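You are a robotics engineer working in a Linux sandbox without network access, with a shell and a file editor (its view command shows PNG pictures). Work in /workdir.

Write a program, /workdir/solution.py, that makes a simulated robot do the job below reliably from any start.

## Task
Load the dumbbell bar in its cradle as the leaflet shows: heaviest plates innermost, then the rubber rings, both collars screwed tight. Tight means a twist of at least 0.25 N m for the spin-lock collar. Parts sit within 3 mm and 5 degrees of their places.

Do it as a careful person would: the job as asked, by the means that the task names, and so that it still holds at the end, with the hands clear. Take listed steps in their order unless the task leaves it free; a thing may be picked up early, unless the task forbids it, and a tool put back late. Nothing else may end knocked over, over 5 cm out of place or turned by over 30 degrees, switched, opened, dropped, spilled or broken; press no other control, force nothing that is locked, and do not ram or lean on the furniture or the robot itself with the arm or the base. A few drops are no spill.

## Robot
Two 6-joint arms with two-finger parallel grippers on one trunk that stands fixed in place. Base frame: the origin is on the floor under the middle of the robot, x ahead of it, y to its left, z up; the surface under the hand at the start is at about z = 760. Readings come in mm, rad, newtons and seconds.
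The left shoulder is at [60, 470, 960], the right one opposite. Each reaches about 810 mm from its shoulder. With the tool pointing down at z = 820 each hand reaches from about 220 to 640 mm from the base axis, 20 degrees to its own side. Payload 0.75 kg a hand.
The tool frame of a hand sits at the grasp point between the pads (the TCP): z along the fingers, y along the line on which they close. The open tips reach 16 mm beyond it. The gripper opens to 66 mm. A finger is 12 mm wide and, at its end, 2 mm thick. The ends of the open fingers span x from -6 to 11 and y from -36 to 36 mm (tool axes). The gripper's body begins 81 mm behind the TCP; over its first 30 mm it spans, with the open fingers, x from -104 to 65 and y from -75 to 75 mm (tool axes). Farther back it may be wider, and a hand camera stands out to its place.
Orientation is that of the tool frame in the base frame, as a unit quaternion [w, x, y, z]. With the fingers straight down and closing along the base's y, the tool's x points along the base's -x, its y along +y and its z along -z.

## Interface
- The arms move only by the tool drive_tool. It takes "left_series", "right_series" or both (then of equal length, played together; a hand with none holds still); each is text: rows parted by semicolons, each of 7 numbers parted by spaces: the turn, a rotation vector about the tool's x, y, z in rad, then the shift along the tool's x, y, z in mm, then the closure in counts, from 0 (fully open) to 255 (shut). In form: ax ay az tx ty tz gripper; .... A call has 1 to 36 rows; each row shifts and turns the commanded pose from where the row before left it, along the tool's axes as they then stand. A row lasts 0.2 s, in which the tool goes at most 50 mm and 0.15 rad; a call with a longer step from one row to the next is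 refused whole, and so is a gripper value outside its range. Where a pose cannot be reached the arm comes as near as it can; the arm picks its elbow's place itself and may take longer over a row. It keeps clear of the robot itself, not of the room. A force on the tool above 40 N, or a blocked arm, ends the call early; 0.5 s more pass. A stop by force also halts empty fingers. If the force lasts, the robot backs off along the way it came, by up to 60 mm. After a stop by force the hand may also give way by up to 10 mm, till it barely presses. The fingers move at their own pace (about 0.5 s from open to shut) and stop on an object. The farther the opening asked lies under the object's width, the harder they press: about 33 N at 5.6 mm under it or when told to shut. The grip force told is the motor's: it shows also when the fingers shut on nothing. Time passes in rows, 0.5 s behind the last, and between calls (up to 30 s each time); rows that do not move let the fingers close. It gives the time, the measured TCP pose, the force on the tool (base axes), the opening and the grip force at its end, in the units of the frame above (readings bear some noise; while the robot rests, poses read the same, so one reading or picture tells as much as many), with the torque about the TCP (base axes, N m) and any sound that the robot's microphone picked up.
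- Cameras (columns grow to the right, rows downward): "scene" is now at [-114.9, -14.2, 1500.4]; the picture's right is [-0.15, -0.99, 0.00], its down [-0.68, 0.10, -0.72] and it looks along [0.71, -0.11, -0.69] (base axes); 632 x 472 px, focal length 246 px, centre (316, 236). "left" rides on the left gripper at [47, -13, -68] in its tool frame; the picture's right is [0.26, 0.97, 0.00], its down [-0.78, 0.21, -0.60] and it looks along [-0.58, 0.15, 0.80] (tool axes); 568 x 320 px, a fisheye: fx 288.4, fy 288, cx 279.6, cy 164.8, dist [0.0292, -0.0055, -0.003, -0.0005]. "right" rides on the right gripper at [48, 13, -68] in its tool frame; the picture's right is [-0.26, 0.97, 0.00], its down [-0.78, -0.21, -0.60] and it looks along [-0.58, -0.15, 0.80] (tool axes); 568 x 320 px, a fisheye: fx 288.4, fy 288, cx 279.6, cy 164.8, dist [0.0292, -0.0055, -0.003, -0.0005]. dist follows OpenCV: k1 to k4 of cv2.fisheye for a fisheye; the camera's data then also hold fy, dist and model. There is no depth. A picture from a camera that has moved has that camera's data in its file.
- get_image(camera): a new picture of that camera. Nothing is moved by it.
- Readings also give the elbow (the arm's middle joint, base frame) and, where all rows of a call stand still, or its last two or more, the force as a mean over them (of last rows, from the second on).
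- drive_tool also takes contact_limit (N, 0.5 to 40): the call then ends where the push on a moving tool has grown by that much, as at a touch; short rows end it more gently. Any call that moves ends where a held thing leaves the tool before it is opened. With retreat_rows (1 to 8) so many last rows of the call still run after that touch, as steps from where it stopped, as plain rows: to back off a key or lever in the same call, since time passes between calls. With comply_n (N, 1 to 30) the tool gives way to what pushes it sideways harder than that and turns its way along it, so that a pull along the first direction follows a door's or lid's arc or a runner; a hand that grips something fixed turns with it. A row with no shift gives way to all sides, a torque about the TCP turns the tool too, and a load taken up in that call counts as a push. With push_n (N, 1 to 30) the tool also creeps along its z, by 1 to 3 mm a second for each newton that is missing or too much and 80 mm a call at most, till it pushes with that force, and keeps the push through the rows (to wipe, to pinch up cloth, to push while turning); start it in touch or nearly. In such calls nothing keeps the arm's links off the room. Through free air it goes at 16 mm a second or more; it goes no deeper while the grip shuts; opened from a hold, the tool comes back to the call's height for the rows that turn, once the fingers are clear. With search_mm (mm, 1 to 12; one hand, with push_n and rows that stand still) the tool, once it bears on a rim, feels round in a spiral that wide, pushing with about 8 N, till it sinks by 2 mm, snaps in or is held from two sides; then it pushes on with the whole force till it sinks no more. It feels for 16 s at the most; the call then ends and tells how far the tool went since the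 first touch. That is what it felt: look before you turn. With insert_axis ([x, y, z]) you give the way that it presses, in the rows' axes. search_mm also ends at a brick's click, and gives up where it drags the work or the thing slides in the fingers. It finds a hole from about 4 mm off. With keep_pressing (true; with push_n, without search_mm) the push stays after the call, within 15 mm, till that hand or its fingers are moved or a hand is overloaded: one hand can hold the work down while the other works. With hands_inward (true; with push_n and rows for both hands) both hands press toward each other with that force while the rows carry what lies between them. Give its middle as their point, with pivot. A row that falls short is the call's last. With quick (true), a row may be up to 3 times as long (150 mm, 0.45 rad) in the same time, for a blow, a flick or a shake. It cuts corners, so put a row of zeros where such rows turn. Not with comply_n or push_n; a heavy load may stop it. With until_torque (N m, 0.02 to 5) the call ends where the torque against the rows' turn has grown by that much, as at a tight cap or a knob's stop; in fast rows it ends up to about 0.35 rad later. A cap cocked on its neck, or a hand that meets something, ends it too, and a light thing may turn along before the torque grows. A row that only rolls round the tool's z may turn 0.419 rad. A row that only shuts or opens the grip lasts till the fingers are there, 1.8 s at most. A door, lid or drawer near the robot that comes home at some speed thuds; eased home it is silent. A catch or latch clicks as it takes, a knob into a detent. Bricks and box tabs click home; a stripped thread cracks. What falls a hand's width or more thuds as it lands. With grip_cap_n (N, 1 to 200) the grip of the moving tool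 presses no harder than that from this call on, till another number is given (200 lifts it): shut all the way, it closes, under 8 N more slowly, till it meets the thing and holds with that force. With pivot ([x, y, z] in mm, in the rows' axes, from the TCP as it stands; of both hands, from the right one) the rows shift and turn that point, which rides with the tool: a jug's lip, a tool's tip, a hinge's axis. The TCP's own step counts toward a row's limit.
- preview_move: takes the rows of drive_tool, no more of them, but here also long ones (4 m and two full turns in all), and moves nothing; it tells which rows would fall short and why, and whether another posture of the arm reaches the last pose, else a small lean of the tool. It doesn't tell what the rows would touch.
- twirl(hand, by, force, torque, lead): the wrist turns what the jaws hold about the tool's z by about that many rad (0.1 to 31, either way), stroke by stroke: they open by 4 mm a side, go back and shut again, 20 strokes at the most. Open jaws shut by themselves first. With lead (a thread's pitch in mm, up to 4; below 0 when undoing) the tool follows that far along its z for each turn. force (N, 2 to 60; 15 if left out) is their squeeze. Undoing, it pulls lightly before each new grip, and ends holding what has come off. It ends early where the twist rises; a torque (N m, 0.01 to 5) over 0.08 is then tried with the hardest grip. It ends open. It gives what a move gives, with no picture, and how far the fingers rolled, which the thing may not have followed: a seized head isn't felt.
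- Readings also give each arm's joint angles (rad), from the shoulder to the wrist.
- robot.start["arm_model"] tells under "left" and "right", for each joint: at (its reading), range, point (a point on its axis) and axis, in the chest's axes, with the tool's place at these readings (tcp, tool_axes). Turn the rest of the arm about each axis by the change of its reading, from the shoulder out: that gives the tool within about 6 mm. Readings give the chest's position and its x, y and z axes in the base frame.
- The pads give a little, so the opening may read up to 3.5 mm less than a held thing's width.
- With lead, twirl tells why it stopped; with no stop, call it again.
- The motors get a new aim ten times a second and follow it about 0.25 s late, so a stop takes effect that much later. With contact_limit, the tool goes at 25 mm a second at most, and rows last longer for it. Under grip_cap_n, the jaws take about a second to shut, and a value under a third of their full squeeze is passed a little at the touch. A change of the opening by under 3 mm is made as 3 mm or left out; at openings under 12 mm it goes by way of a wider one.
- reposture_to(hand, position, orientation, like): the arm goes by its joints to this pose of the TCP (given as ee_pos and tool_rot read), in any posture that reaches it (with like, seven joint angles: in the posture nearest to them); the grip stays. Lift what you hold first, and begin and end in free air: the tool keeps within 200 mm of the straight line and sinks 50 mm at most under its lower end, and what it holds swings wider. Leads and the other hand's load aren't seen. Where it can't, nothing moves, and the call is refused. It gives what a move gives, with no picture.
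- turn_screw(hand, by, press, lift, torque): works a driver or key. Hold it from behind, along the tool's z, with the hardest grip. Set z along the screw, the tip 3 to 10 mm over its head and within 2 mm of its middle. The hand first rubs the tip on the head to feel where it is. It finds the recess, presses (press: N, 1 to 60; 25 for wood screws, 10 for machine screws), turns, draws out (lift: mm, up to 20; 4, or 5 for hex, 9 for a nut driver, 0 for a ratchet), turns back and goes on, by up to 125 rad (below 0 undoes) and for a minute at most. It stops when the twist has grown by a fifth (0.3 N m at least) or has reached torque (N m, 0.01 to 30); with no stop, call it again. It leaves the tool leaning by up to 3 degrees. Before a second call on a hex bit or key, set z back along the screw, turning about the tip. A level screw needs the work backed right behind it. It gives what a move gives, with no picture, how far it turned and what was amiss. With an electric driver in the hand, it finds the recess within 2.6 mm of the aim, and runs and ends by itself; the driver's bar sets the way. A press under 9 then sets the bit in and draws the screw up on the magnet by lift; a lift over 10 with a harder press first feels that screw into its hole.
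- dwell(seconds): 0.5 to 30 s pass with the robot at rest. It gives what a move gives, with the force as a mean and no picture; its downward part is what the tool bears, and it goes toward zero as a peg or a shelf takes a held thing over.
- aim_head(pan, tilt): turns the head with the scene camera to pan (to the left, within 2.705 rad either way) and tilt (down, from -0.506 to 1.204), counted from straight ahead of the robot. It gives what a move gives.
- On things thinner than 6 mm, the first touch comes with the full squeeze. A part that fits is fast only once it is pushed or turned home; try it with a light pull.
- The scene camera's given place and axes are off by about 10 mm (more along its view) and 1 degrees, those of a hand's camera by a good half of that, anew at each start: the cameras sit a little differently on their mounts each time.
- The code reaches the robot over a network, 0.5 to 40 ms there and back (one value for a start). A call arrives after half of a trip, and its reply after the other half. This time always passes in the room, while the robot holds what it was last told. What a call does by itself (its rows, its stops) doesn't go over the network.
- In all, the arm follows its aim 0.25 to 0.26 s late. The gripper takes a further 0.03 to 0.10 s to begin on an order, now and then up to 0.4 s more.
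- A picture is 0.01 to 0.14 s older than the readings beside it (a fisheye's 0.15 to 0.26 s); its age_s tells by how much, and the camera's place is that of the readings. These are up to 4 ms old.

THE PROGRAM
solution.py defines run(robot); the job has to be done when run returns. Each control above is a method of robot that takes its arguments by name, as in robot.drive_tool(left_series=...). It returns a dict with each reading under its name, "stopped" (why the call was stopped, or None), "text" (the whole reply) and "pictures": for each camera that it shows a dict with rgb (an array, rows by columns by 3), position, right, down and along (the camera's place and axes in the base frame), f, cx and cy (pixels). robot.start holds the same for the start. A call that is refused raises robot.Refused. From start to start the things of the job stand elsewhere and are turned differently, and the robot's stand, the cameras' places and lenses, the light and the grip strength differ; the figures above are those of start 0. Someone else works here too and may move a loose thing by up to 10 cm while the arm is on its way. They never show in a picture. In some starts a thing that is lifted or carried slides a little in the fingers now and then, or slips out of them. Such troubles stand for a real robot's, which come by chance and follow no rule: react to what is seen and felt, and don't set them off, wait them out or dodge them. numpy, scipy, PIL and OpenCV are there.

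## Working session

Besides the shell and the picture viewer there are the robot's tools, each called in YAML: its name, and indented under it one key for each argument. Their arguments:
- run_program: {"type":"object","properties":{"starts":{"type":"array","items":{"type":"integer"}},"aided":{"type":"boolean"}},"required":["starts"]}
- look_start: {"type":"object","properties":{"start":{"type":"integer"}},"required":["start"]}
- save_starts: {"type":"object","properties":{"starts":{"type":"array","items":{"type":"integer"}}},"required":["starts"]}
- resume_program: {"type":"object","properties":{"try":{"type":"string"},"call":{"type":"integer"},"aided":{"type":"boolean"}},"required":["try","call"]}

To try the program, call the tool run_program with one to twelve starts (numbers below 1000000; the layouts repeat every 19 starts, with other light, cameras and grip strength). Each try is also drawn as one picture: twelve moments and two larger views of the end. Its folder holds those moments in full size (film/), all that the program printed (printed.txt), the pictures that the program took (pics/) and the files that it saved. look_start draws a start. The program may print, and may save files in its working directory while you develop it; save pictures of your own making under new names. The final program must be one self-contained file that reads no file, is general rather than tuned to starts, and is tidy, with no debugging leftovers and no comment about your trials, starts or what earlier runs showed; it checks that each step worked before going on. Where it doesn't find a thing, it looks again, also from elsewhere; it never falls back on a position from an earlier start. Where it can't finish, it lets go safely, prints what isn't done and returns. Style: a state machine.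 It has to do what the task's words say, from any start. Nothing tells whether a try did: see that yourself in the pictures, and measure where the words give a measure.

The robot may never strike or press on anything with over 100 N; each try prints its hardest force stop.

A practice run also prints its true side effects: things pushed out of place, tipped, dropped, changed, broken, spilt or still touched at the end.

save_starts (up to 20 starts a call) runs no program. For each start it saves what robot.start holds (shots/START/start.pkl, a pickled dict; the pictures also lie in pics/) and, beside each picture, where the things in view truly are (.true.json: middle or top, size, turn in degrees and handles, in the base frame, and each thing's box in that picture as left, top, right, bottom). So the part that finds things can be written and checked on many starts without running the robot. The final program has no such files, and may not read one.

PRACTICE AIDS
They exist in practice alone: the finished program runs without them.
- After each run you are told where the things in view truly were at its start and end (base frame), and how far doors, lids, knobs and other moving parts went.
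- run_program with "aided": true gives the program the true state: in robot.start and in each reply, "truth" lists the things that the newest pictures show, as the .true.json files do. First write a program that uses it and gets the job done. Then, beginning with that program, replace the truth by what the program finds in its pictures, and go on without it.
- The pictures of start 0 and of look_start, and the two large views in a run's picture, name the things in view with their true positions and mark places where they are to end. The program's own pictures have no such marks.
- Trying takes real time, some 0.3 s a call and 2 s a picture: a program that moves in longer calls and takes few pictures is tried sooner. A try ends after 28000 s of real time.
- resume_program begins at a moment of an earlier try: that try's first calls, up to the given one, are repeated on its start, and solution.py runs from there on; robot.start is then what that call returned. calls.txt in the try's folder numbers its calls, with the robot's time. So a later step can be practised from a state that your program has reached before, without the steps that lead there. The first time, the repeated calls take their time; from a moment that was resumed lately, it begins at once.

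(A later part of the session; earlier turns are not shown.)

```bash
cd /workdir/dev; cat p0_head.py p1_motion.py
```

```text
"""Load a spin-lock dumbbell bar: plates by weight, rubber rings, then both collars screwed tight.

Lengths are in mm, angles in rad unless a name says degrees, forces in N.
"""
from contextlib import suppress
from dataclasses import dataclass, field

import cv2
import numpy as np
from scipy.ndimage import correlate1d, gaussian_filter1d, maximum_filter1d
from scipy.spatial.transform import Rotation

UP = np.array([0.0, 0.0, 1.0])
LEFT = np.array([0.0, 1.0, 0.0])
ORIGIN = np.zeros(3)


class Trouble(Exception):
    """A step did not work out."""


class OutOfReach(Trouble):
    """A move was not begun, as the arm cannot make it."""


# ---------------------------------------------------------------- geometry

def norm(v):
    return float(np.linalg.norm(v))


def unit(v):
    return np.asarray(v, float) / norm(v)


def across(v, axis):
    """The part of v that is square to a unit axis."""
    return v - axis * (v @ axis)


def rotation(vector):
    return cv2.Rodrigues(np.asarray(vector, float))[0]


def rotation_vector(matrix):
    return Rotation.from_matrix(matrix).as_rotvec()


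def turn_onto(a, b):
    """The smallest rotation that takes direction a onto direction b."""
    axis = np.cross(a, b)
    return rotation(axis * np.arctan2(norm(axis), a @ b) / max(norm(axis), 1e-12))


def side_grip(axis, pitch_degrees):
    """Tool axes with the jaws closing along `axis` and the fingers pitched forward from straight down."""
    pitch = np.radians(pitch_degrees)
    ahead = unit(np.cross(axis, UP))
    z = ahead * np.sin(pitch) + np.cross(axis, ahead) * np.cos(pitch)
    return np.column_stack([np.cross(axis, z), axis, z])


def fork_grip(outward, lean_degrees):
    """Tool axes with the jaws closing across the bar, leaning in from its end, camera outermost."""
    lean = np.radians(lean_degrees)
    up = unit(across(UP, outward))
    z = -outward * np.sin(lean) - up * np.cos(lean)
    x = outward * np.cos(lean) - up * np.sin(lean)
    return np.column_stack([x, np.cross(z, x), z])


# ---------------------------------------------------------------- arms

class Chain:
    """Kinematics of one arm, from the model that the robot gives."""

    def __init__(self, model, chest):
        self.live = [i for i, axis in enumerate(model["axis"]) if norm(axis) > 0.5]
        self.zero = np.array(model["at"])[self.live]
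        self.range = np.array(model["range"])[self.live]
        self.points = np.array(model["point"])[self.live] + chest
        self.axes = np.array([unit(model["axis"][i]) for i in self.live])
        self.tcp = np.array(model["tcp"]) + chest
        self.tool = Rotation.from_matrix(np.array(model["tool_axes"]).T).as_matrix()

    def forward(self, q, spot=ORIGIN):
        """Place of a point that rides with the tool, the tool's axes, and the Jacobian there."""
        turn, shift, axes, points = np.eye(3), ORIGIN, [], []
        for axis, point, angle in zip(self.axes, self.points, q - self.zero):
            axes.append(turn @ axis)
            points.append(turn @ point + shift)
            turn = turn @ rotation(axis * angle)
            shift = points[-1] - turn @ point
        tool = turn @ self.tool
        place = turn @ self.tcp + shift + tool @ spot
        axes = np.array(axes)
        return place, tool, np.vstack([np.cross(axes, place - np.array(points)).T, axes.T])

    def inverse(self, place, tool, q, spot=ORIGIN, shoulder=None):
        """Joints near q for that pose, or None.

        Given a least shoulder angle, the tool gives way (mainly about its y) to keep that and a bent elbow.
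        """
        q, (low, high), weights, damping, allowed = np.array(q, float), self.range.T.copy(), np.eye(6), 1e-5, 0.005
        weights[:3] /= 200
        if shoulder is not None:
            low[1:3], weights[3:, 3:] = (shoulder, min(q[2], 0.18)), np.diag([0.1, 0.015, 0.1]) @ tool.T
            damping, allowed = 3e-4, 0.02
        for _ in range(80):
            at, axes, jacobian = self.forward(q, spot)
            error = weights @ np.r_[place - at, rotation_vector(tool @ axes.T)]
            jacobian, stiffness = weights @ jacobian, (damping + 0.1 * error @ error) * np.eye(6)
            step = np.linalg.solve(jacobian.T @ jacobian + stiffness, jacobian.T @ error)
            jacobian[:, (q <= low) & (step < 0)] = 0
            step = np.linalg.solve(jacobian.T @ jacobian + stiffness, jacobian.T @ error)
            if np.abs(step).max() < 2e-5:
                break
            q = np.clip(q + step * min(1, 0.3 / np.abs(step).max()), low, high)
        return q if norm(error) < allowed else None


class Arm:
    """One arm. Its joints are soft and stick, so each is aimed past its goal by what it will lag."""

    STIFFNESS = np.array([60.0, 200.0, 230.0, 50.0, 100.0, 9.5])     # N m / rad
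    FRICTION = np.array([2.0, 13.0, 8.0, 3.0, 3.0, 5.0]) / 1000      # lag that friction causes
    OWN_WEIGHT = 16.9                                                # N, as if all of it hung at the wrist
    WRIST = np.array([0.0, 0.0, -200.0])                             # in the tool frame
    LIFT_LIMIT = 12.2                                                # N m that the shoulder can raise

    def __init__(self, cell, name):
        self.cell, self.name = cell, name
        self.chain = Chain(cell.reply["arm_model"][name], np.array(cell.reply["chest position"]))
        self.aim = self.q
        self.bias, self.friction, self.way = np.zeros(6), self.FRICTION.copy(), np.zeros(6)
        self.spread = np.array([np.diag([0.01, 0.3 * lag]) ** 2 for lag in self.FRICTION])
        self.closure = 0
        self.weight, self.spot = 0.0, ORIGIN

    def reading(self, key):
        return self.cell.reply[f"{self.name}_{key}"]

    @property
    def q(self):
        """Joint angles, refined by the more finely given place of the tool."""
        q = np.array(self.reading("joint angles"))[self.chain.live]
        place, _, jacobian = self.chain.forward(q)
        linear = jacobian[:3]
        return q + linear.T @ np.linalg.solve(linear @ linear.T + 4e3 * np.eye(3), self.reading("ee_pos") - place)

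    @property
    def width(self):
        return self.reading("grip_width")

    def pose(self, spot=ORIGIN):
        return self.chain.forward(self.q, spot)[:2]

    def flex(self, q, force, spot):
        """How far the aim has to lead the joints for the tool to exert that force."""
        return self.chain.forward(q, spot)[2][:3].T @ force / 1000 / self.STIFFNESS

    def lead(self, q, way):
        return self.bias + self.flex(q, self.weight * UP, self.spot) + self.friction * way

    def send(self, aims, rest=1, **options):
        """Play a list of joint aims as rows."""
        rows, (place, tool, _) = [], self.chain.forward(self.aim)
        for aim in aims:
            end, end_tool, _ = self.chain.forward(aim)
            count = int(max(norm(end - place) / 40, np.abs(aim - self.aim).max() / 0.2,
                            norm(rotation_vector(tool.T @ end_tool)) / 0.13)) + 1
            for q in np.linspace(self.aim, aim, count + 1)[1:]:
                end, end_tool, _ = self.chain.forward(q)
                rows.append(np.r_[rotation_vector(tool.T @ end_tool), tool.T @ (end - place)])
                place, tool = end, end_tool
            self.aim = aim
        rows += [np.zeros(6)] * rest
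        lines = [" ".join(f"{v:.6f}" for v in row) + f" {self.closure}" for row in rows]
        for first in range(0, len(lines), 36):
            series = {f"{self.name}_series": "; ".join(lines[first:first + 36])}
            reply = self.cell.call("drive_tool", **series, **options)
            if reply["stopped"] or "commanded pose is now" in reply["text"] or "out of reach" in reply["text"]:
                self.aim, self.way = self.q, np.zeros(6)
                raise Trouble(f"the {self.name} arm was stopped: {reply['stopped'] or 'out of reach'}")

    def shoulder_load(self, q):
        loads = ((self.OWN_WEIGHT, self.WRIST), (self.weight, self.spot))
        return -sum(weight * self.chain.forward(q, spot)[2][2, 1] for weight, spot in loads) / 1000

    def strain(self, place, tool, spot=ORIGIN):
        """By how much a pose straightens the elbow or the wrist, or rolls the forearm, beyond what is easy."""
        q = self.chain.inverse(place, tool, self.chain.zero, spot)
        return np.inf if q is None else max(0.7 - q[2], 0.5 - q[4], abs(q[3]) - 1.3, 0.0)

    def solve(self, place, tool, q, spot=ORIGIN):
        """Joints for a pose. A shoulder that bears more than it can raise is only let down."""
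        laden = self.shoulder_load(q) > self.LIFT_LIMIT
        goal = None if laden else self.chain.inverse(place, tool, q, spot)
        if goal is None or goal[2] < 0.18:
            goal = self.chain.inverse(place, tool, q, spot, shoulder=q[1] if laden else self.chain.range[1, 0])
        if goal is None:
            raise OutOfReach(f"the {self.name} arm cannot reach {np.round(place)}")
        return goal

    def follow(self, path):
        """Move through joint goals in free air, and learn the joints' lag from where they come to rest."""
        start = last = self.q
        aims = []
        for q in path:
            self.way = np.where(np.abs(q - last) > 7e-4, np.sign(q - last), self.way)
            aims.append(q + self.lead(q, self.way))
            last = q
        self.send(aims)
        now = self.q
        surprise = self.aim - now - self.lead(now, self.way)
        for joint in np.flatnonzero((np.abs(now - start) > 1e-3) | (np.abs(last - start) > 1e-3)):
            spread, blend = self.spread[joint], np.array([1.0, self.way[joint]])
            spread += np.diag([2e-3 + 0.01 * min(np.abs(last - start).max(), 0.6), 6e-4]) ** 2
            gain = spread @ blend / (blend @ spread @ blend + 2.5e-3 ** 2)
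            spread -= np.outer(gain, blend @ spread)
            self.bias[joint] += gain[0] * surprise[joint]
            self.friction[joint] = max(self.friction[joint] + gain[1] * surprise[joint], 1e-3)

    def move(self, place, tool=None, spot=ORIGIN, pace=30.0, within=None):
        """Take a point that rides with the tool straight to a place; `within` asks for that accuracy."""
        q = self.q
        start, axes, _ = self.chain.forward(q, spot)
        tool = axes if tool is None else tool
        twist = rotation_vector(tool @ axes.T)
        count = int(max(norm(place - start) / pace, norm(twist) / 0.11)) + 1
        path = []
        for share in np.linspace(0, 1, count + 1)[1:]:
            q = self.solve(start + share * (place - start), rotation(share * twist) @ axes, q, spot)
            path.append(q)
        self.follow(path)
        for _ in range(4 if within else 0):
            if norm(self.pose(spot)[0] - place) < within:
                break
            self.follow([self.solve(place, tool, self.q, spot)])

    def shift(self, step, **options):
        self.move(self.pose()[0] + step, **options)

    def press(self, place, tool, spot, force):
        """Aim at a pose that lies at or near a touch, and add a force there."""
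        q = self.solve(place, tool, self.q, spot)
        onward = np.linalg.lstsq(self.chain.forward(q, spot)[2], np.r_[unit(force), ORIGIN], rcond=None)[0]
        self.way = np.clip((q - self.q + 2 * onward) / 1.5e-3, -1, 1)
        self.send([q + self.lead(q, self.way) + self.flex(q, force, spot)], rest=0)

    def roll(self, q, angle, force):
        """Roll the tool about its z from the joints q while pushing; gives the twist that it then exerts."""
        _, tool, jacobian = self.chain.forward(q)
        self.way = np.r_[np.zeros(5), np.sign(jacobian[3:, 5] @ tool[:, 2])]
        self.send([q + self.way * angle + self.lead(q, self.way) + self.flex(q, force, ORIGIN)], rest=0)
        return -tool[:, 2] @ self.reading("moment")

    def relax(self):
        """Aim where the arm is, so that it presses on nothing."""
        q = self.q
        self.way = np.zeros(6)
        self.send([q + self.lead(q, self.way)])

    def jaws(self, opening, wait=True):
        self.closure = int(np.clip(round((66 - opening) / 0.259), 0, 255))
        if wait:
            self.send([], rest=4)

    def anchor(self):
        """Make the robot's commanded pose and the aim kept here the same."""
        self.aim = self.q
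        place, tool, _ = self.chain.forward(self.aim)
        self.cell.call("reposture_to", hand=self.name, position=place.tolist(),
                       orientation=np.roll(Rotation.from_matrix(tool).as_quat(), 1).tolist())
```

```bash
cd /workdir/dev; cat p2_things.py p3a_fit.py
```

```text
# ---------------------------------------------------------------- the things of the job

BAR_HALF = 148.0          # from the bar's middle to either tip
BAR_RADIUS = 12.5
HOLE = 13.5               # radius of the hole in a plate or ring
FLANGE = 75.0             # from the bar's middle to the face that the first plate rests on
THREAD_START = 140.0      # where a collar's middle stops sliding and has to be turned
THREAD_PITCH = 2.0
TABLE = 760.0
BAR_HEIGHT = TABLE + 90.0
HOLDER_FLOOR = TABLE + 9.0


@dataclass(frozen=True)
class Kind:
    name: str
    look: str
    radius: float
    thickness: float
    mass: float           # kg
    spot: tuple           # where its middle sits in the tool frame when it is held
    home: float           # its middle's distance from the bar's middle when loaded
    short: float          # how far from home the fingers have to let go of it
    play: float           # how far from home it is left; the collar closes the stack up
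    support: float = 0.5  # how much of its outline a picture has to bear out


RED = Kind("1 kg plate", "red", 64.0, 10.0, 1.0, (18, 0, 40), 80.0, 2.0, 0.8)
BLUE = Kind("0.75 kg plate", "blue", 56.5, 10.0, 0.75, (16, 0, 35), 90.0, 27.0, 4.0)
YELLOW = Kind("0.5 kg plate", "yellow", 46.5, 10.0, 0.5, (10, 0, 33), 100.0, 24.0, 4.5)
GREEN = Kind("0.25 kg plate", "green", 34.0, 10.0, 0.25, (4, 0, 33), 110.0, 20.0, 5.0)
RING = Kind("rubber ring", "black", 24.5, 5.0, 0.01, (3, 0, 33), 117.5, 16.0, 5.5, 0.6)
COLLAR = Kind("collar", "chrome", 27.5, 20.0, 0.15, (-3.5, 0, 3.5), 130.0, 8.0, 0.0, 0.56)
PLATES = (RED, BLUE, YELLOW, GREEN)
ORDER = (*PLATES, RING, COLLAR)


@dataclass
class Part:
    """A loose part as last seen; its normal points away from the bar's middle."""
    kind: Kind
    centre: np.ndarray
    normal: np.ndarray

    def well_held(self):
        """Whether a part given in the tool frame is held surely and with its hole free."""
        x, _, z = self.centre
        fingertips = np.hypot(max(abs(x - 3) - 5, 0), z - 16)
        return (norm(self.centre - self.kind.spot) < 10
                and (self.kind is COLLAR or HOLE - 1.5 < fingertips < self.kind.radius - 3))


@dataclass
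class End:
    """One end of the bar with the arm that serves it; tip and axis are as that arm's camera sees them."""
    arm: Arm
    side: int
    outward: np.ndarray = None
    tip: np.ndarray = None
    axis: np.ndarray = None
    rough: np.ndarray = None                        # the tip by the head's camera, till the hand's has seen it too
    offset: np.ndarray = 0.0                        # from what the head's camera sees to what the hand's does
    row: np.ndarray = None                          # the direction of the holder's row of slots
    foot: np.ndarray = None                         # where the part last lifted stood on the holder's floor
    roll: float = 0.0                               # how far its collar is turned
    waiting: dict = field(default_factory=dict)     # kind -> Part still in the holder
    loaded: dict = field(default_factory=dict)      # kind -> its middle's distance from the bar's middle

    @property
    def outermost(self):
        return next(reversed(self.loaded), None)

    @property
    def slack(self):
        """How far the outermost part is from home."""
        return self.loaded[self.outermost] - self.outermost.home if self.loaded else 0.0

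    def point(self, distance):
        """The point on the bar's axis at that distance from its middle."""
        return self.tip + self.outward * (distance - BAR_HALF)

    def distance(self, point):
        return BAR_HALF + (point - self.tip) @ self.outward

    def close_up(self):
        """Where the outermost part has been pushed against others, these have gone along."""
        limit = np.inf
        for kind in reversed(self.loaded):
            self.loaded[kind] = max(min(self.loaded[kind], limit - kind.thickness / 2), kind.home)
            limit = self.loaded[kind] - kind.thickness / 2

    def bears(self, point):
        """Whether a thing seen about there is part of the bar's load."""
        return self.distance(point) < BAR_HALF + 10 and norm(across(point - self.tip, self.outward)[:2]) < 70

    def note_row(self, plates):
        """Note plates seen in the holder; the parts not yet seen are presumed in the gaps between them."""
        if not plates:
            return
        feet = sorted((across(plate.centre, UP) for plate in plates), key=self.distance)
        if self.row is None or len(feet) > 2:
            self.row = unit(feet[-1] - feet[0]) if norm(feet[-1] - feet[0]) > 120 else self.outward
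        gaps = [(a + b) / 2 for a, b in zip(feet, feet[1:]) if norm(b - a) > 70] or feet
        for kind in ORDER:
            foot = gaps[-1 if kind is COLLAR else 0]
            self.waiting.setdefault(kind, Part(kind, foot + UP * (HOLDER_FLOOR + kind.radius), self.row))
        self.waiting.update({plate.kind: Part(plate.kind, plate.centre, self.row) for plate in plates})

    def note_found(self, found):
        """Note a part found by the hand's camera; where a plate was off, so are the others in its holder."""
        shift = across(found.centre - self.waiting[found.kind].centre, UP) * (found.kind in PLATES)
        self.waiting = {kind: Part(kind, part.centre + shift, part.normal) for kind, part in self.waiting.items()}
        self.waiting[found.kind] = found

    def on_floor(self, part):
        """The part as it would stand in line with the one last lifted, if that is about where it is; else None."""
        aside = None if self.foot is None else across(part.centre - UP * part.kind.radius - self.foot, self.row)
        return Part(part.kind, part.centre - aside, part.normal) if aside is not None and norm(aside) < 14 else None


class Cell:
    """The robot, with its newest readings."""

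    def __init__(self, robot):
        self.robot, self.reply = robot, robot.start

    def call(self, control, **arguments):
        try:
            self.reply = getattr(self.robot, control)(**arguments)
        except self.robot.Refused as refusal:
            raise Trouble(f"{control} was refused: {refusal}") from refusal
        return self.reply

    def picture(self, camera):
        return self.robot.get_image(camera=camera)["pictures"][camera]


# ---------------------------------------------------------------- fitting outlines to pictures

HUES = {"red": (357, 10, 0.45), "blue": (222, 18, 0.4), "yellow": (46, 7, 0.7), "green": (128, 30, 0.35)}
SAMPLE = 0.5              # pixels between the samples along an outline's normal


def ramp(values, low, high):
    return np.clip((values - low) / (high - low), 0, 1)


class View:
    """A picture with its camera."""

    def __init__(self, picture):
        self.rgb = np.asarray(picture["rgb"], np.float32)
        self.origin = np.array(picture["position"], float)
        self.axes = Rotation.from_matrix([picture[key] for key in ("right", "down", "along")]).as_matrix()
        self.focal = np.array([picture["f"], picture.get("fy", picture["f"])])
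        self.centre = np.array([picture["cx"], picture["cy"]]) - 0.5
        self.lens = np.array(picture["dist"], float) if picture.get("model") == "fisheye" else None
        self.blocked = np.zeros(self.rgb.shape[:2], np.uint8)
        hue, saturation, value = cv2.split(cv2.cvtColor(cv2.GaussianBlur(self.rgb, (0, 0), 0.7), cv2.COLOR_RGB2HSV))
        value /= np.percentile(value, 85)
        wooden = (np.abs(hue - 35) < 15) & (saturation > 0.12) & (value > 0.6)
        wood = np.median(saturation[wooden]) if wooden.any() else 0.35
        paleness = np.where(np.abs(hue - 35) < 30, ramp(-saturation / wood, -0.7, -0.4), ramp(-saturation, -0.4, -0.3))
        self.likeness = {"black": ramp(-value, -0.5, -0.25) * ramp(-saturation * value, -0.14, -0.07),
                         "chrome": (paleness * ramp(value, 0.2, 0.35)).astype(np.float32)}
        for colour, (middle, width, least) in HUES.items():
            self.likeness[colour] = (ramp(-np.abs((hue - middle + 180) % 360 - 180), -1.6 * width, -width)
                                     * ramp(saturation, least - 0.15, least) * ramp(saturation * value, 0.03, 0.08))

    def project(self, points):
        local = (points - self.origin) @ self.axes.T
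        if self.lens is None:
            return self.centre + self.focal * local[..., :2] / np.maximum(local[..., 2:], 1.0)
        radius = np.linalg.norm(local[..., :2], axis=-1, keepdims=True) + 1e-9
        angle = np.arctan2(radius, local[..., 2:])
        bent = angle * np.polyval([*self.lens[::-1], 1.0], np.minimum(angle, 1.4) ** 2)
        return self.centre + self.focal * local[..., :2] * bent / radius

    def ray(self, pixel):
        flat = (pixel - self.centre) / self.focal
        if self.lens is None:
            return unit([*flat, 1.0]) @ self.axes
        angle = norm(flat) / np.polyval([*self.lens[::-1], 1.0], norm(flat) ** 2)
        return np.r_[flat / (norm(flat) + 1e-9) * np.sin(angle), np.cos(angle)] @ self.axes

    def patches(self, look, height, size):
        """Where things at that height stand, if they are the patches of that look that are about `size` across."""
        mask = ((self.likeness[look] > 0.25) & (self.blocked == 0)).astype(np.uint8)
        mask = cv2.morphologyEx(mask, cv2.MORPH_CLOSE, np.ones((5, 5), np.uint8))
        _, _, boxes, middles = cv2.connectedComponentsWithStats(mask)
        places = []
        for box, middle in zip(boxes[1:], middles[1:]):
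            ray = self.ray(middle)
            distance = (height - self.origin[2]) / min(ray[2], -0.1)
            if 0.45 < max(box[2:4]) * distance / self.focal[0] / size < 1.7:
                places.append(self.origin + ray * distance)
        return places

    def block(self, shapes):
        """Leave out the part of the picture that these shapes cover."""
        for shape in shapes:
            self.blocked |= shape.cover(self, self.project(shape.points(shape.outline(self))))

    def shows(self, pixels):
        within = ((pixels >= 2) & (pixels < np.array(self.rgb.shape[1::-1]) - 3)).all(axis=-1)
        return within & (self.sample(self.blocked, pixels.reshape(len(pixels), -1, 2)) == 0).reshape(within.shape)

    @staticmethod
    def sample(image, pixels):
        return cv2.remap(image, pixels.astype(np.float32), None, cv2.INTER_LINEAR, borderMode=cv2.BORDER_REPLICATE)


@dataclass
class Solid:
    """A convex solid, given by its corners. It hides what is listed after it, but for a window."""
    corners: np.ndarray
    look: str = None          # a colour, "metal" or "thread"; None if its outline is not to be fitted
    window: np.ndarray = None
    half = 0.0

    def outline(self, view):
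        """Its outline as blends of neighbouring corners, evenly spaced in the picture."""
        rays = self.corners - view.origin
        rays /= np.linalg.norm(rays, axis=1, keepdims=True)
        flat = rays @ turn_onto(UP, unit(rays.mean(axis=0)))
        flat = (flat[:, :2] / np.maximum(flat[:, 2:], 0.05)).astype(np.float32)
        hull = cv2.convexHull(flat, returnPoints=False)[:, 0]
        after = np.roll(hull, -1)
        ends = np.r_[0, np.cumsum(np.linalg.norm(rays[hull] - rays[after], axis=1))] * view.focal[0]
        marks = np.linspace(0, ends[-1], max(int(ends[-1] / 4), 32), endpoint=False)
        index = np.searchsorted(ends, marks, side="right") - 1
        return hull[index], after[index], ((marks - ends[index]) / np.diff(ends)[index])[:, None]

    def points(self, outline):
        first, second, share = outline
        return self.corners[first] * (1 - share) + self.corners[second] * share

    def cover(self, view, pixels):
        mask = np.zeros(view.rgb.shape[:2], np.uint8)
        cv2.fillPoly(mask, [np.clip(pixels, -2000, 2000).round().astype(np.int32)], 255)
        if self.window is not None:
            cv2.fillPoly(mask, [view.project(self.window).round().astype(np.int32)], 0)
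        return cv2.dilate(mask, np.ones((5, 5), np.uint8))


@dataclass
class Curve:
    """A line on a surface: any "metal" edge, or the middle of a bright "rib" that reaches `half` to either side."""
    corners: np.ndarray
    look: str = "metal"
    half: np.ndarray = 0.0

    def outline(self, view):
        return slice(None)

    def points(self, outline):
        return self.corners

    def cover(self, view, pixels):
        return np.uint8(0)


def evidence_along(view, look, pixels, normals, offsets, half):
    """For each outline pixel and each offset along its outward normal: how well the picture fits there, 0 to 1."""
    spots = pixels[:, None] + normals[:, None] * offsets[:, None]
    tangents = normals[:, None, ::-1] * [1, -1]

    def strips(places):
        sides = np.linspace(-8, 8, 11) if look == "thread" else (-1.5, 0, 1.5)
        return np.log(np.array([view.sample(view.rgb, places + tangents * side) for side in sides]) + 25)

    def gradient(places):
        return gaussian_filter1d(strips(places).mean(axis=0), 0.8 / SAMPLE, axis=1, order=1) / SAMPLE

    if look == "rib":
        rise, fall = (np.maximum(side * gradient(spots - side * (normals * half)[:, None]), 0) for side in (1, -1))
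        slope = np.sqrt((rise * fall).sum(axis=2))
    else:
        slope = np.linalg.norm(gradient(spots), axis=2)
    crest = slope * np.exp(-30 * (1 - slope / (maximum_filter1d(slope, 5, axis=1) + 1e-6)))
    evidence = crest / (crest + 0.08) * ramp(slope, 0.01, 0.03) * view.shows(spots)
    if look in ("metal", "chrome", "rib"):
        evidence *= slope / (maximum_filter1d(slope, 17, axis=1) + 1e-6)
    if look == "thread":
        inside = ramp(np.abs(np.diff(strips(spots).mean(axis=3), axis=0)).mean(axis=0), 0.02, 0.06)
    elif look in view.likeness:
        inside = view.sample(view.likeness[look], spots)
    else:
        return evidence
    drop = correlate1d(inside, np.r_[np.ones(6), np.zeros(7), -np.ones(6)] / 6, axis=1, mode="nearest")
    if look == "chrome":
        return evidence * (0.35 + 0.65 * ramp(drop, 0.05, 0.5))
    return evidence * (0.2 + 0.8 * ramp(drop, 0.05, 0.5)) * ramp(drop, -0.4, -0.1)


def trace(view, build, values, spread, reach):
    """For each visible outline pixel: how far it moves per unit of each spread, its evidence, and its look."""
    if DEBUG is not None: DEBUG.clear()
    nudged = [build(values + 0.01 * row) for row in np.diag(spread)]
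    offsets = np.arange(-reach, reach + SAMPLE / 2, SAMPLE)
    hidden = np.zeros(view.rgb.shape[:2], np.uint8)
    slopes, evidence, looks = [np.zeros((0, len(values)))], [np.zeros((0, len(offsets)))], []
    for number, shape in enumerate(build(values)):
        outline = shape.outline(view)
        pixels = view.project(shape.points(outline))
        seen = view.shows(pixels) & (view.sample(hidden, pixels[None])[0] == 0)
        if shape.look and seen.any():
            normals = np.gradient(pixels, axis=0)[:, ::-1] * [1, -1]
            normals /= np.linalg.norm(normals, axis=1, keepdims=True) + 1e-9
            moved = np.array([view.project(other[number].points(outline)) - pixels for other in nudged])
            slopes.append((moved * normals).sum(axis=2).T[seen] * 100)
            half = np.linalg.norm(view.project(shape.points(outline) + shape.half) - pixels, axis=1, keepdims=True)
            evidence.append(evidence_along(view, shape.look, pixels[seen], normals[seen], offsets, half[seen]))
            looks += [shape.look] * seen.sum()
            if DEBUG is not None: DEBUG.append(pixels[seen])
        hidden |= shape.cover(view, pixels)
    return np.vstack(slopes), np.vstack(evidence), np.array(looks)


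@dataclass
class Fit:
    values: np.ndarray
    merit: float = -np.inf
    hits: np.ndarray = None   # per visible outline pixel: whether the picture bears it out
    looks: np.ndarray = None

    def support(self, *looks):
        """The share of the visible outline (of these looks) that the picture bears out."""
        hits = self.hits[np.isin(self.looks, looks)] if looks else self.hits
        return hits.sum() / (len(hits) + 3)


def improve(view, build, spread, values, reach, blurs):
    """Scatter a swarm of guesses round the values, rank them and pull them onto the nearest edges, at each blur."""
    slopes, evidence, looks = trace(view, build, values, spread, reach)
    if len(looks) < 12:
        return Fit(values, -np.inf, np.zeros(len(looks), bool), looks)
    state, identity, dice = values / spread, np.eye(len(spread)), np.random.default_rng(0)
    rows, offsets = np.arange(len(looks)), np.arange(evidence.shape[1]) * SAMPLE - reach

    def look_up(table, steps):
        columns = np.rint((steps @ slopes.T + reach) / SAMPLE).astype(np.int32)
        return table[rows, np.clip(columns, 0, len(offsets) - 1)]

    def merit(mass, steps):
        votes = look_up(np.log1p(mass / 0.03) - 0.8, steps)
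        return 0.25 * votes.sum(axis=1) - 0.5 * ((state + steps) ** 2).sum(axis=1)

    steps = np.zeros((1, len(spread)))
    for blur in blurs:
        mass, moment = (gaussian_filter1d(table, blur / SAMPLE, axis=1, mode="constant") * blur
                        for table in (evidence, evidence * offsets))
        fineness = np.linalg.cholesky(identity + slopes.T @ slopes / len(looks) / (2.2 * blur) ** 2)
        scatter = dice.standard_normal((700, len(spread))) @ np.linalg.inv(fineness)
        guesses = steps[dice.integers(len(steps), size=len(scatter))] + scatter
        steps = np.vstack([steps, guesses[np.argsort(-merit(mass, guesses))[:40]]])
        for _ in range(4):
            near = look_up(mass, steps)
            weights = near / (near + 0.03) * 0.25 / blur ** 2
            stiffness = (weights[:, None, :] * slopes.T) @ slopes + identity
            pull = (weights * look_up(moment, steps) / (near + 1e-6)) @ slopes - state
            steps = np.linalg.solve(stiffness, pull[..., None])[..., 0]
        steps = steps[np.argsort(-merit(mass, steps))]
        steps = steps[np.sort(np.unique(np.rint(steps @ fineness * 2), axis=0, return_index=True)[1])[:10]]
    return Fit((state + steps[0]) * spread, merit(mass, steps)[0], look_up(mass, steps)[0] > 0.04, looks)


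def fit_outlines(view, build, spread):
    """The values, each within about its spread of zero, at which the shapes build(values) best fit the picture.

    The first three values shift the shapes; starts are tried all over the part of the picture that they span.
    """
    spread = np.asarray(spread, float)
    middles = [view.project(build(values)[0].corners.mean(axis=0)) for values in (0 * spread, *np.diag(spread)[:3] / 10)]
    per_pixel = np.linalg.pinv((np.array(middles[1:]) - middles[0]) * 10)
    grid = np.array([(column + row / 2, 0.87 * row) for column in range(-5, 6) for row in range(-4, 5)]) * 26
    shifts = sorted(grid @ per_pixel, key=norm)[:37]
    starts = [np.r_[shift, np.zeros(len(spread) - 3)] * spread for shift in shifts if norm(shift) < 2.3]
    fits = sorted((improve(view, build, spread, start, 28, (4.5, 3, 2, 1.3)) for start in starts),
                  key=lambda fit: -fit.merit)
    fits = [improve(view, build, spread, fit.values, 12, (2, 1.3, 0.9)) for fit in fits[:6]]
    return improve(view, build, spread, max(fits, key=lambda fit: fit.merit).values, 6, (1.0, 0.8))
```

```bash
cd /workdir/dev; cat p3b_looks.py p3c_eyes.py
```

```text
# ---------------------------------------------------------------- how the things look

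RIB_PITCH = 6.34          # of the rings that stand for the thread
ROUND = np.linspace(0, 2 * np.pi, 48, endpoint=False)


def square_axes(axis):
    """A level direction and an upward one, both square to the axis."""
    level = unit(np.cross(axis, UP))
    return level, np.cross(level, axis)


def circle(centre, axis, radius, angles=ROUND):
    level, upward = square_axes(axis)
    return centre + (radius * np.cos(angles))[:, None] * level + (radius * np.sin(angles))[:, None] * upward


def drum(centre, axis, radius, thickness, bevel=1.2):
    half = thickness / 2
    profile = ((-half, radius - bevel), (bevel - half, radius), (half - bevel, radius), (half, radius - bevel))
    return np.vstack([circle(centre + axis * along, axis, size) for along, size in profile])


def displaced(centre, axis, values):
    """A centre and an axis after a shift (first three values) and a tilt (next two)."""
    level, upward = square_axes(axis)
    return centre + values[:3], unit(axis + values[3] * level + values[4] * upward)


def facing(view, centre, axis, radius):
    """The angle round an axis that faces the camera, and how far to either side a cylinder's mantle shows."""
    level, upward = square_axes(axis)
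    toward = view.origin - centre
    return np.arctan2(toward @ upward, toward @ level), np.arccos(min(radius / norm(across(toward, axis)), 1))


FINGER_END = ((16, (-1.8, 7.8), (0, 2)), (-25, (-17, 15.6), (4.3, 21.4)))
FINGER_ROOT = ((-14, (-13, 14), (2.5, 17)), (-30, (-20, 19), (3, 36)), (-60, (-25, 22), (3, 48)))


def finger_corners(sections, width):
    """The corners of both fingers in the tool frame, from their spans in x and y at some z."""
    return [np.array([(x, side * (width / 2 + y), z) for z, xs, ys in sections for x in xs for y in ys])
            for side in (1, -1)]


def part_shapes(view, kind, centre, axis, roll=0.0):
    """The shapes of a part; its axis points away from the bar's middle."""
    if kind is not COLLAR:
        face = centre + axis * np.sign((view.origin - centre) @ axis) * kind.thickness / 2
        nearest, sweep = facing(view, centre, axis, kind.radius)
        rim = circle(face, axis, kind.radius - 1.2, nearest + np.linspace(-sweep, sweep, 30))
        return [Curve(circle(face, axis, HOLE, ROUND[::2])), Curve(rim, "metal" if sweep > 0.5 else None),
                Solid(drum(centre, axis, kind.radius, kind.thickness), kind.look)]
    angles = np.linspace(0, 2 * np.pi, 84, endpoint=False)
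    star = circle(centre, axis, 25.3 - 2.35 * np.cos(6 * (angles - roll)), angles)
    sides = np.cross(axis, np.roll(star, -1, axis=0) - np.roll(star, 1, axis=0))
    rays = view.origin - star
    shown = (sides * rays).sum(axis=1) / np.linalg.norm(sides, axis=1) / np.linalg.norm(rays, axis=1)
    star = star + axis * (3.0 - 4.6 * np.tanh(8 * shown))[:, None]
    near, far = (circle(centre + axis * along, axis, 13.0) for along in (10, -10))
    return [Curve(near, kind.look), Curve(star, kind.look), Solid(star, window=near), Curve(far), Solid(star, window=far)]


def tip_shapes(view, tip, axis, free, girth):
    """The shapes of the bare length `free` at the bar's tip."""
    front, sweep = facing(view, tip, axis, BAR_RADIUS)
    end_on = unit(view.origin - tip) @ axis
    face = front + np.linspace(-1, 1, 36) * (1.5 + 1.55 * ramp(end_on, 0, 0.1))
    shapes = [Curve(circle(tip, axis, 10.5, face)),
              Curve(circle(tip, axis, 5.8, ROUND[::2]), "metal" if end_on > 0.4 else None),
              Curve(circle(tip - axis * 2, axis, BAR_RADIUS), "metal" if end_on > 0.8 else None)]
    for depth in RIB_PITCH * np.arange(1, 11):
        rib = circle(tip - axis * depth, axis, BAR_RADIUS, front + np.linspace(-0.7, 0.7, 11) * sweep)
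        shapes.append(Curve(rib, "rib" if depth < free - 2 and end_on < 0.8 else None, axis * 1.45))
    for side in (1, -1):
        flank = circle(tip, axis, 12.0 + girth, np.array([front + side * sweep]))
        flank = flank - axis * np.linspace(free - 4, 4, 30)[::side, None]
        shapes.append(Curve(flank, "thread" if free > 15 and end_on < 0.8 else None))
    return shapes + [Solid(drum(tip - axis * free / 2, axis, BAR_RADIUS, free))]


def bar_shapes(view, tip, axis, loaded, girth=0.0, roll=0.0):
    """The shapes of one end of the bar with its load (kind -> distance), as seen from beyond its tip."""
    def at(distance):
        return tip + axis * (distance - BAR_HALF)

    covered = max([FLANGE] + [distance + kind.thickness / 2 for kind, distance in loaded.items()])
    shapes = tip_shapes(view, tip, axis, max(BAR_HALF - covered, 3.0), girth)
    for kind, distance in reversed(loaded.items()):
        if kind is COLLAR:
            bore, star, cover, _, _ = part_shapes(view, kind, at(distance), axis, roll)
            shapes = [bore, star] + shapes + [Solid(cover.corners)]
        else:
            shapes += part_shapes(view, kind, at(distance) - UP * 0.8, axis)
    return shapes + [Solid(drum(at(FLANGE - 4), axis, 21.5, 8.0), "metal")]


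def cradle_shapes(view, middle, axis):
    """The shapes of the cradle under a bar with that middle, nearest first."""
    frame = np.array([axis, *square_axes(axis)])

    def block(along, width, height):
        corners = np.array([(a, w, h) for a in along for w in (-width, width) for h in height])
        return Solid(middle + corners @ frame, "black")

    toward = np.sign((view.origin - middle) @ axis)
    posts = [block((side * 55, side * 66), 24.5, (-73, 14)) for side in (toward, -toward)]
    return [Solid(drum(middle, axis, 14.0, 2 * FLANGE)), *posts, block((-66, 66), 80, (-90, -73))]


# ---------------------------------------------------------------- finding the things

class HandView(View):
    """A hand camera's picture, placed by where the camera really sits on the hand."""

    def __init__(self, picture, given, true, width):
        super().__init__(picture)
        self.tool = self.axes.T @ given[1]
        self.tcp = self.origin - self.tool @ given[0]
        self.origin, self.axes = self.tcp + self.tool @ true[0], true[1] @ self.tool.T
        self.fingers = [Solid(self.tcp + corners @ self.tool.T)
                        for sections in (FINGER_END, FINGER_ROOT) for corners in finger_corners(sections, width)]


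def fit_part(view, part, spread, tilt):
    """The part as the picture shows it near its presumed pose, and the picture's support for that."""
    def build(values):
        return part_shapes(view, part.kind, *displaced(part.centre, part.normal, values), values[5])

    fit = fit_outlines(view, build, [*np.broadcast_to(spread, 3), *np.broadcast_to(tilt, 2), 0.06])
    return Part(part.kind, *displaced(part.centre, part.normal, fit.values)), fit.support(part.kind.look)


def fit_mount(view, width, depth):
    """By how much the fingers seem shifted and turned to a camera that sits about `depth` off along its view."""
    guess = np.r_[view.axes[2] * depth, ORIGIN]

    def build(values):
        shift, turn = (guess + values).reshape(2, 3)
        return [Solid((corners - view.origin) @ rotation(turn).T + view.origin + shift, "black")
                for corners in finger_corners(FINGER_END, width)]

    fit = fit_outlines(view, build, [4, 4, 4, 0.006, 0.006, 0.006])
    fit.values += guess
    return fit


def search_part(view, end, part, reach):
    """The part of that kind that stands upright in this end's holder within `reach` of where it was, or None."""
    kind = part.kind
    places = [place for place in view.patches(kind.look, HOLDER_FLOOR + kind.radius, 2 * kind.radius)
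              if norm((place - part.centre)[:2]) < reach and end.distance(place) > 0 and not end.bears(place)]
    places.sort(key=lambda place: norm(place - part.centre))
    if kind is COLLAR:
        places = [part.centre] + [place + part.normal * 8 for place in places]
    fits = [fit_part(view, Part(kind, place, part.normal), (11, 11, 6), (0.08, 0.03)) for place in places[:5]]
    found, support = max(fits, key=lambda fit: fit[1], default=(None, 0.0))
    return found if support > kind.support - 0.1 * (kind is COLLAR) else None


class Eyes:
    """Keeps what is known of the things up to date from pictures; raises Trouble where it cannot see them."""

    def __init__(self, cell):
        self.cell, self.mounts = cell, {}

    def calibrate(self, arm):
        """Find where a hand's camera really sits, from the outlines of the fingers."""
        errors = []
        for opening in (30, 48, 66):
            arm.jaws(opening)
            view, (tcp, tool) = View(self.cell.picture(arm.name)), arm.pose()
            view.origin, view.axes = origin, axes = tool.T @ (view.origin - tcp), view.axes @ tool
            fit = max((fit_mount(view, arm.width, depth) for depth in range(-27, 28, 9)), key=lambda fit: fit.merit)
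            if fit.support() > 0.52:
                errors.append(fit.values)
        if not errors:
            raise Trouble(f"the {arm.name} camera does not show the fingers")
        shift, turn = np.median(errors, axis=0).reshape(2, 3)
        self.mounts[arm.name] = (origin, axes), (origin - shift @ rotation(turn), axes @ rotation(turn))

    def look(self, arm):
        view = HandView(self.cell.picture(arm.name), *self.mounts[arm.name], arm.width)
        view.block(view.fingers)
        return view

    def survey(self, ends):
        """Place the bar and the plates roughly, by the head's camera."""
        view = View(self.cell.picture("scene"))
        best, middle, axis = 0.35, None, None
        for place in view.patches("black", TABLE + 25, 180):
            place[2] = BAR_HEIGHT
            fit = fit_outlines(view, lambda values: cradle_shapes(view, *displaced(place, LEFT, values)),
                               [15, 15, 4, 0.1, 0.01])
            if fit.support() > best:
                best, (middle, axis) = fit.support(), displaced(place, LEFT, fit.values)
        if middle is None:
            raise Trouble("the head's camera does not show the cradle")
        for end in ends:
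            end.outward = end.axis = unit(across(axis, UP)) * end.side
            end.rough = middle + end.outward * BAR_HALF
            end.tip = end.rough + end.offset
            plates = [search_part(view, end, Part(kind, end.point(BAR_HALF + 100), end.outward), 400)
                      for kind in PLATES if kind not in end.loaded]
            end.note_row([plate for plate in plates if plate])

    def find(self, end, part):
        """Look for a part in its holder from afar; gives None if it does not show."""
        return search_part(self.look(end.arm), end, part, 190)

    def refine(self, end, part, spread, tilt):
        """Look at a part in its holder from near by."""
        found, support = fit_part(self.look(end.arm), part, spread, tilt)
        if support < part.kind.support:
            raise Trouble(f"the {end.arm.name} {part.kind.name} is no longer where it was")
        return found

    @staticmethod
    def fit_held(view, held):
        """Fit a held part, given and found in the tool frame; it may have slid down in the fingers."""
        kind, fingers, down = held.kind, view.blocked, unit(view.tool.T @ -UP * [1, 0, 1])
        view.blocked = fingers if kind is COLLAR else np.zeros_like(fingers)
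        tilt = 0.05 if kind is COLLAR else 0.012
        best, found = 0.42, None
        for slid in (0, 8, 16, 24, 32):
            def pose(values):
                return displaced(view.tcp + view.tool @ (held.centre + down * slid + values[:3]),
                                 view.tool @ held.normal, np.r_[ORIGIN, values[3:]])

            fit = fit_outlines(view, lambda values: part_shapes(view, kind, *pose(values), values[5]),
                               [3.0, 0.6, 3.0, tilt, tilt, 0.06])
            if fit.support() > best:
                best, found = fit.support() + 0.06, Part(kind, *pose(fit.values))
            if best > 0.85:
                break
        view.blocked = fingers
        if found is None:
            raise Trouble(f"the {kind.name} is not to be seen in the hand")
        view.block(part_shapes(view, kind, found.centre, found.normal)[2:])
        return Part(kind, view.tool.T @ (found.centre - view.tcp), view.tool.T @ found.normal)

    @staticmethod
    def fit_bar(view, end, spread, slack, cradle=False):
        """Fit one end of the bar; its load may have moved along it by about `slack`."""
        def pose(values):
            loaded = {kind: distance + moved for (kind, distance), moved in zip(end.loaded.items(), values[7:])}
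            return *displaced(end.tip, end.axis, values), loaded

        def build(values):
            tip, axis, loaded = pose(values)
            shapes = bar_shapes(view, tip, axis, loaded, values[5], end.roll + values[6])
            return shapes + (cradle_shapes(view, tip - axis * BAR_HALF, axis) if cradle else [])

        shift, tilt = np.broadcast_to(spread, 3), min(0.008 * np.max(spread), 0.05)
        fit = fit_outlines(view, build, [*shift, tilt, tilt, 0.3, 0.1, *[slack] * len(end.loaded)])
        if fit.support() < 0.5:
            raise Trouble(f"the {end.arm.name} end of the bar is not where it was")
        end.tip, end.axis, end.loaded = pose(fit.values)
        if end.rough is not None:
            end.offset, end.rough = end.tip - end.rough, None
        return fit
```

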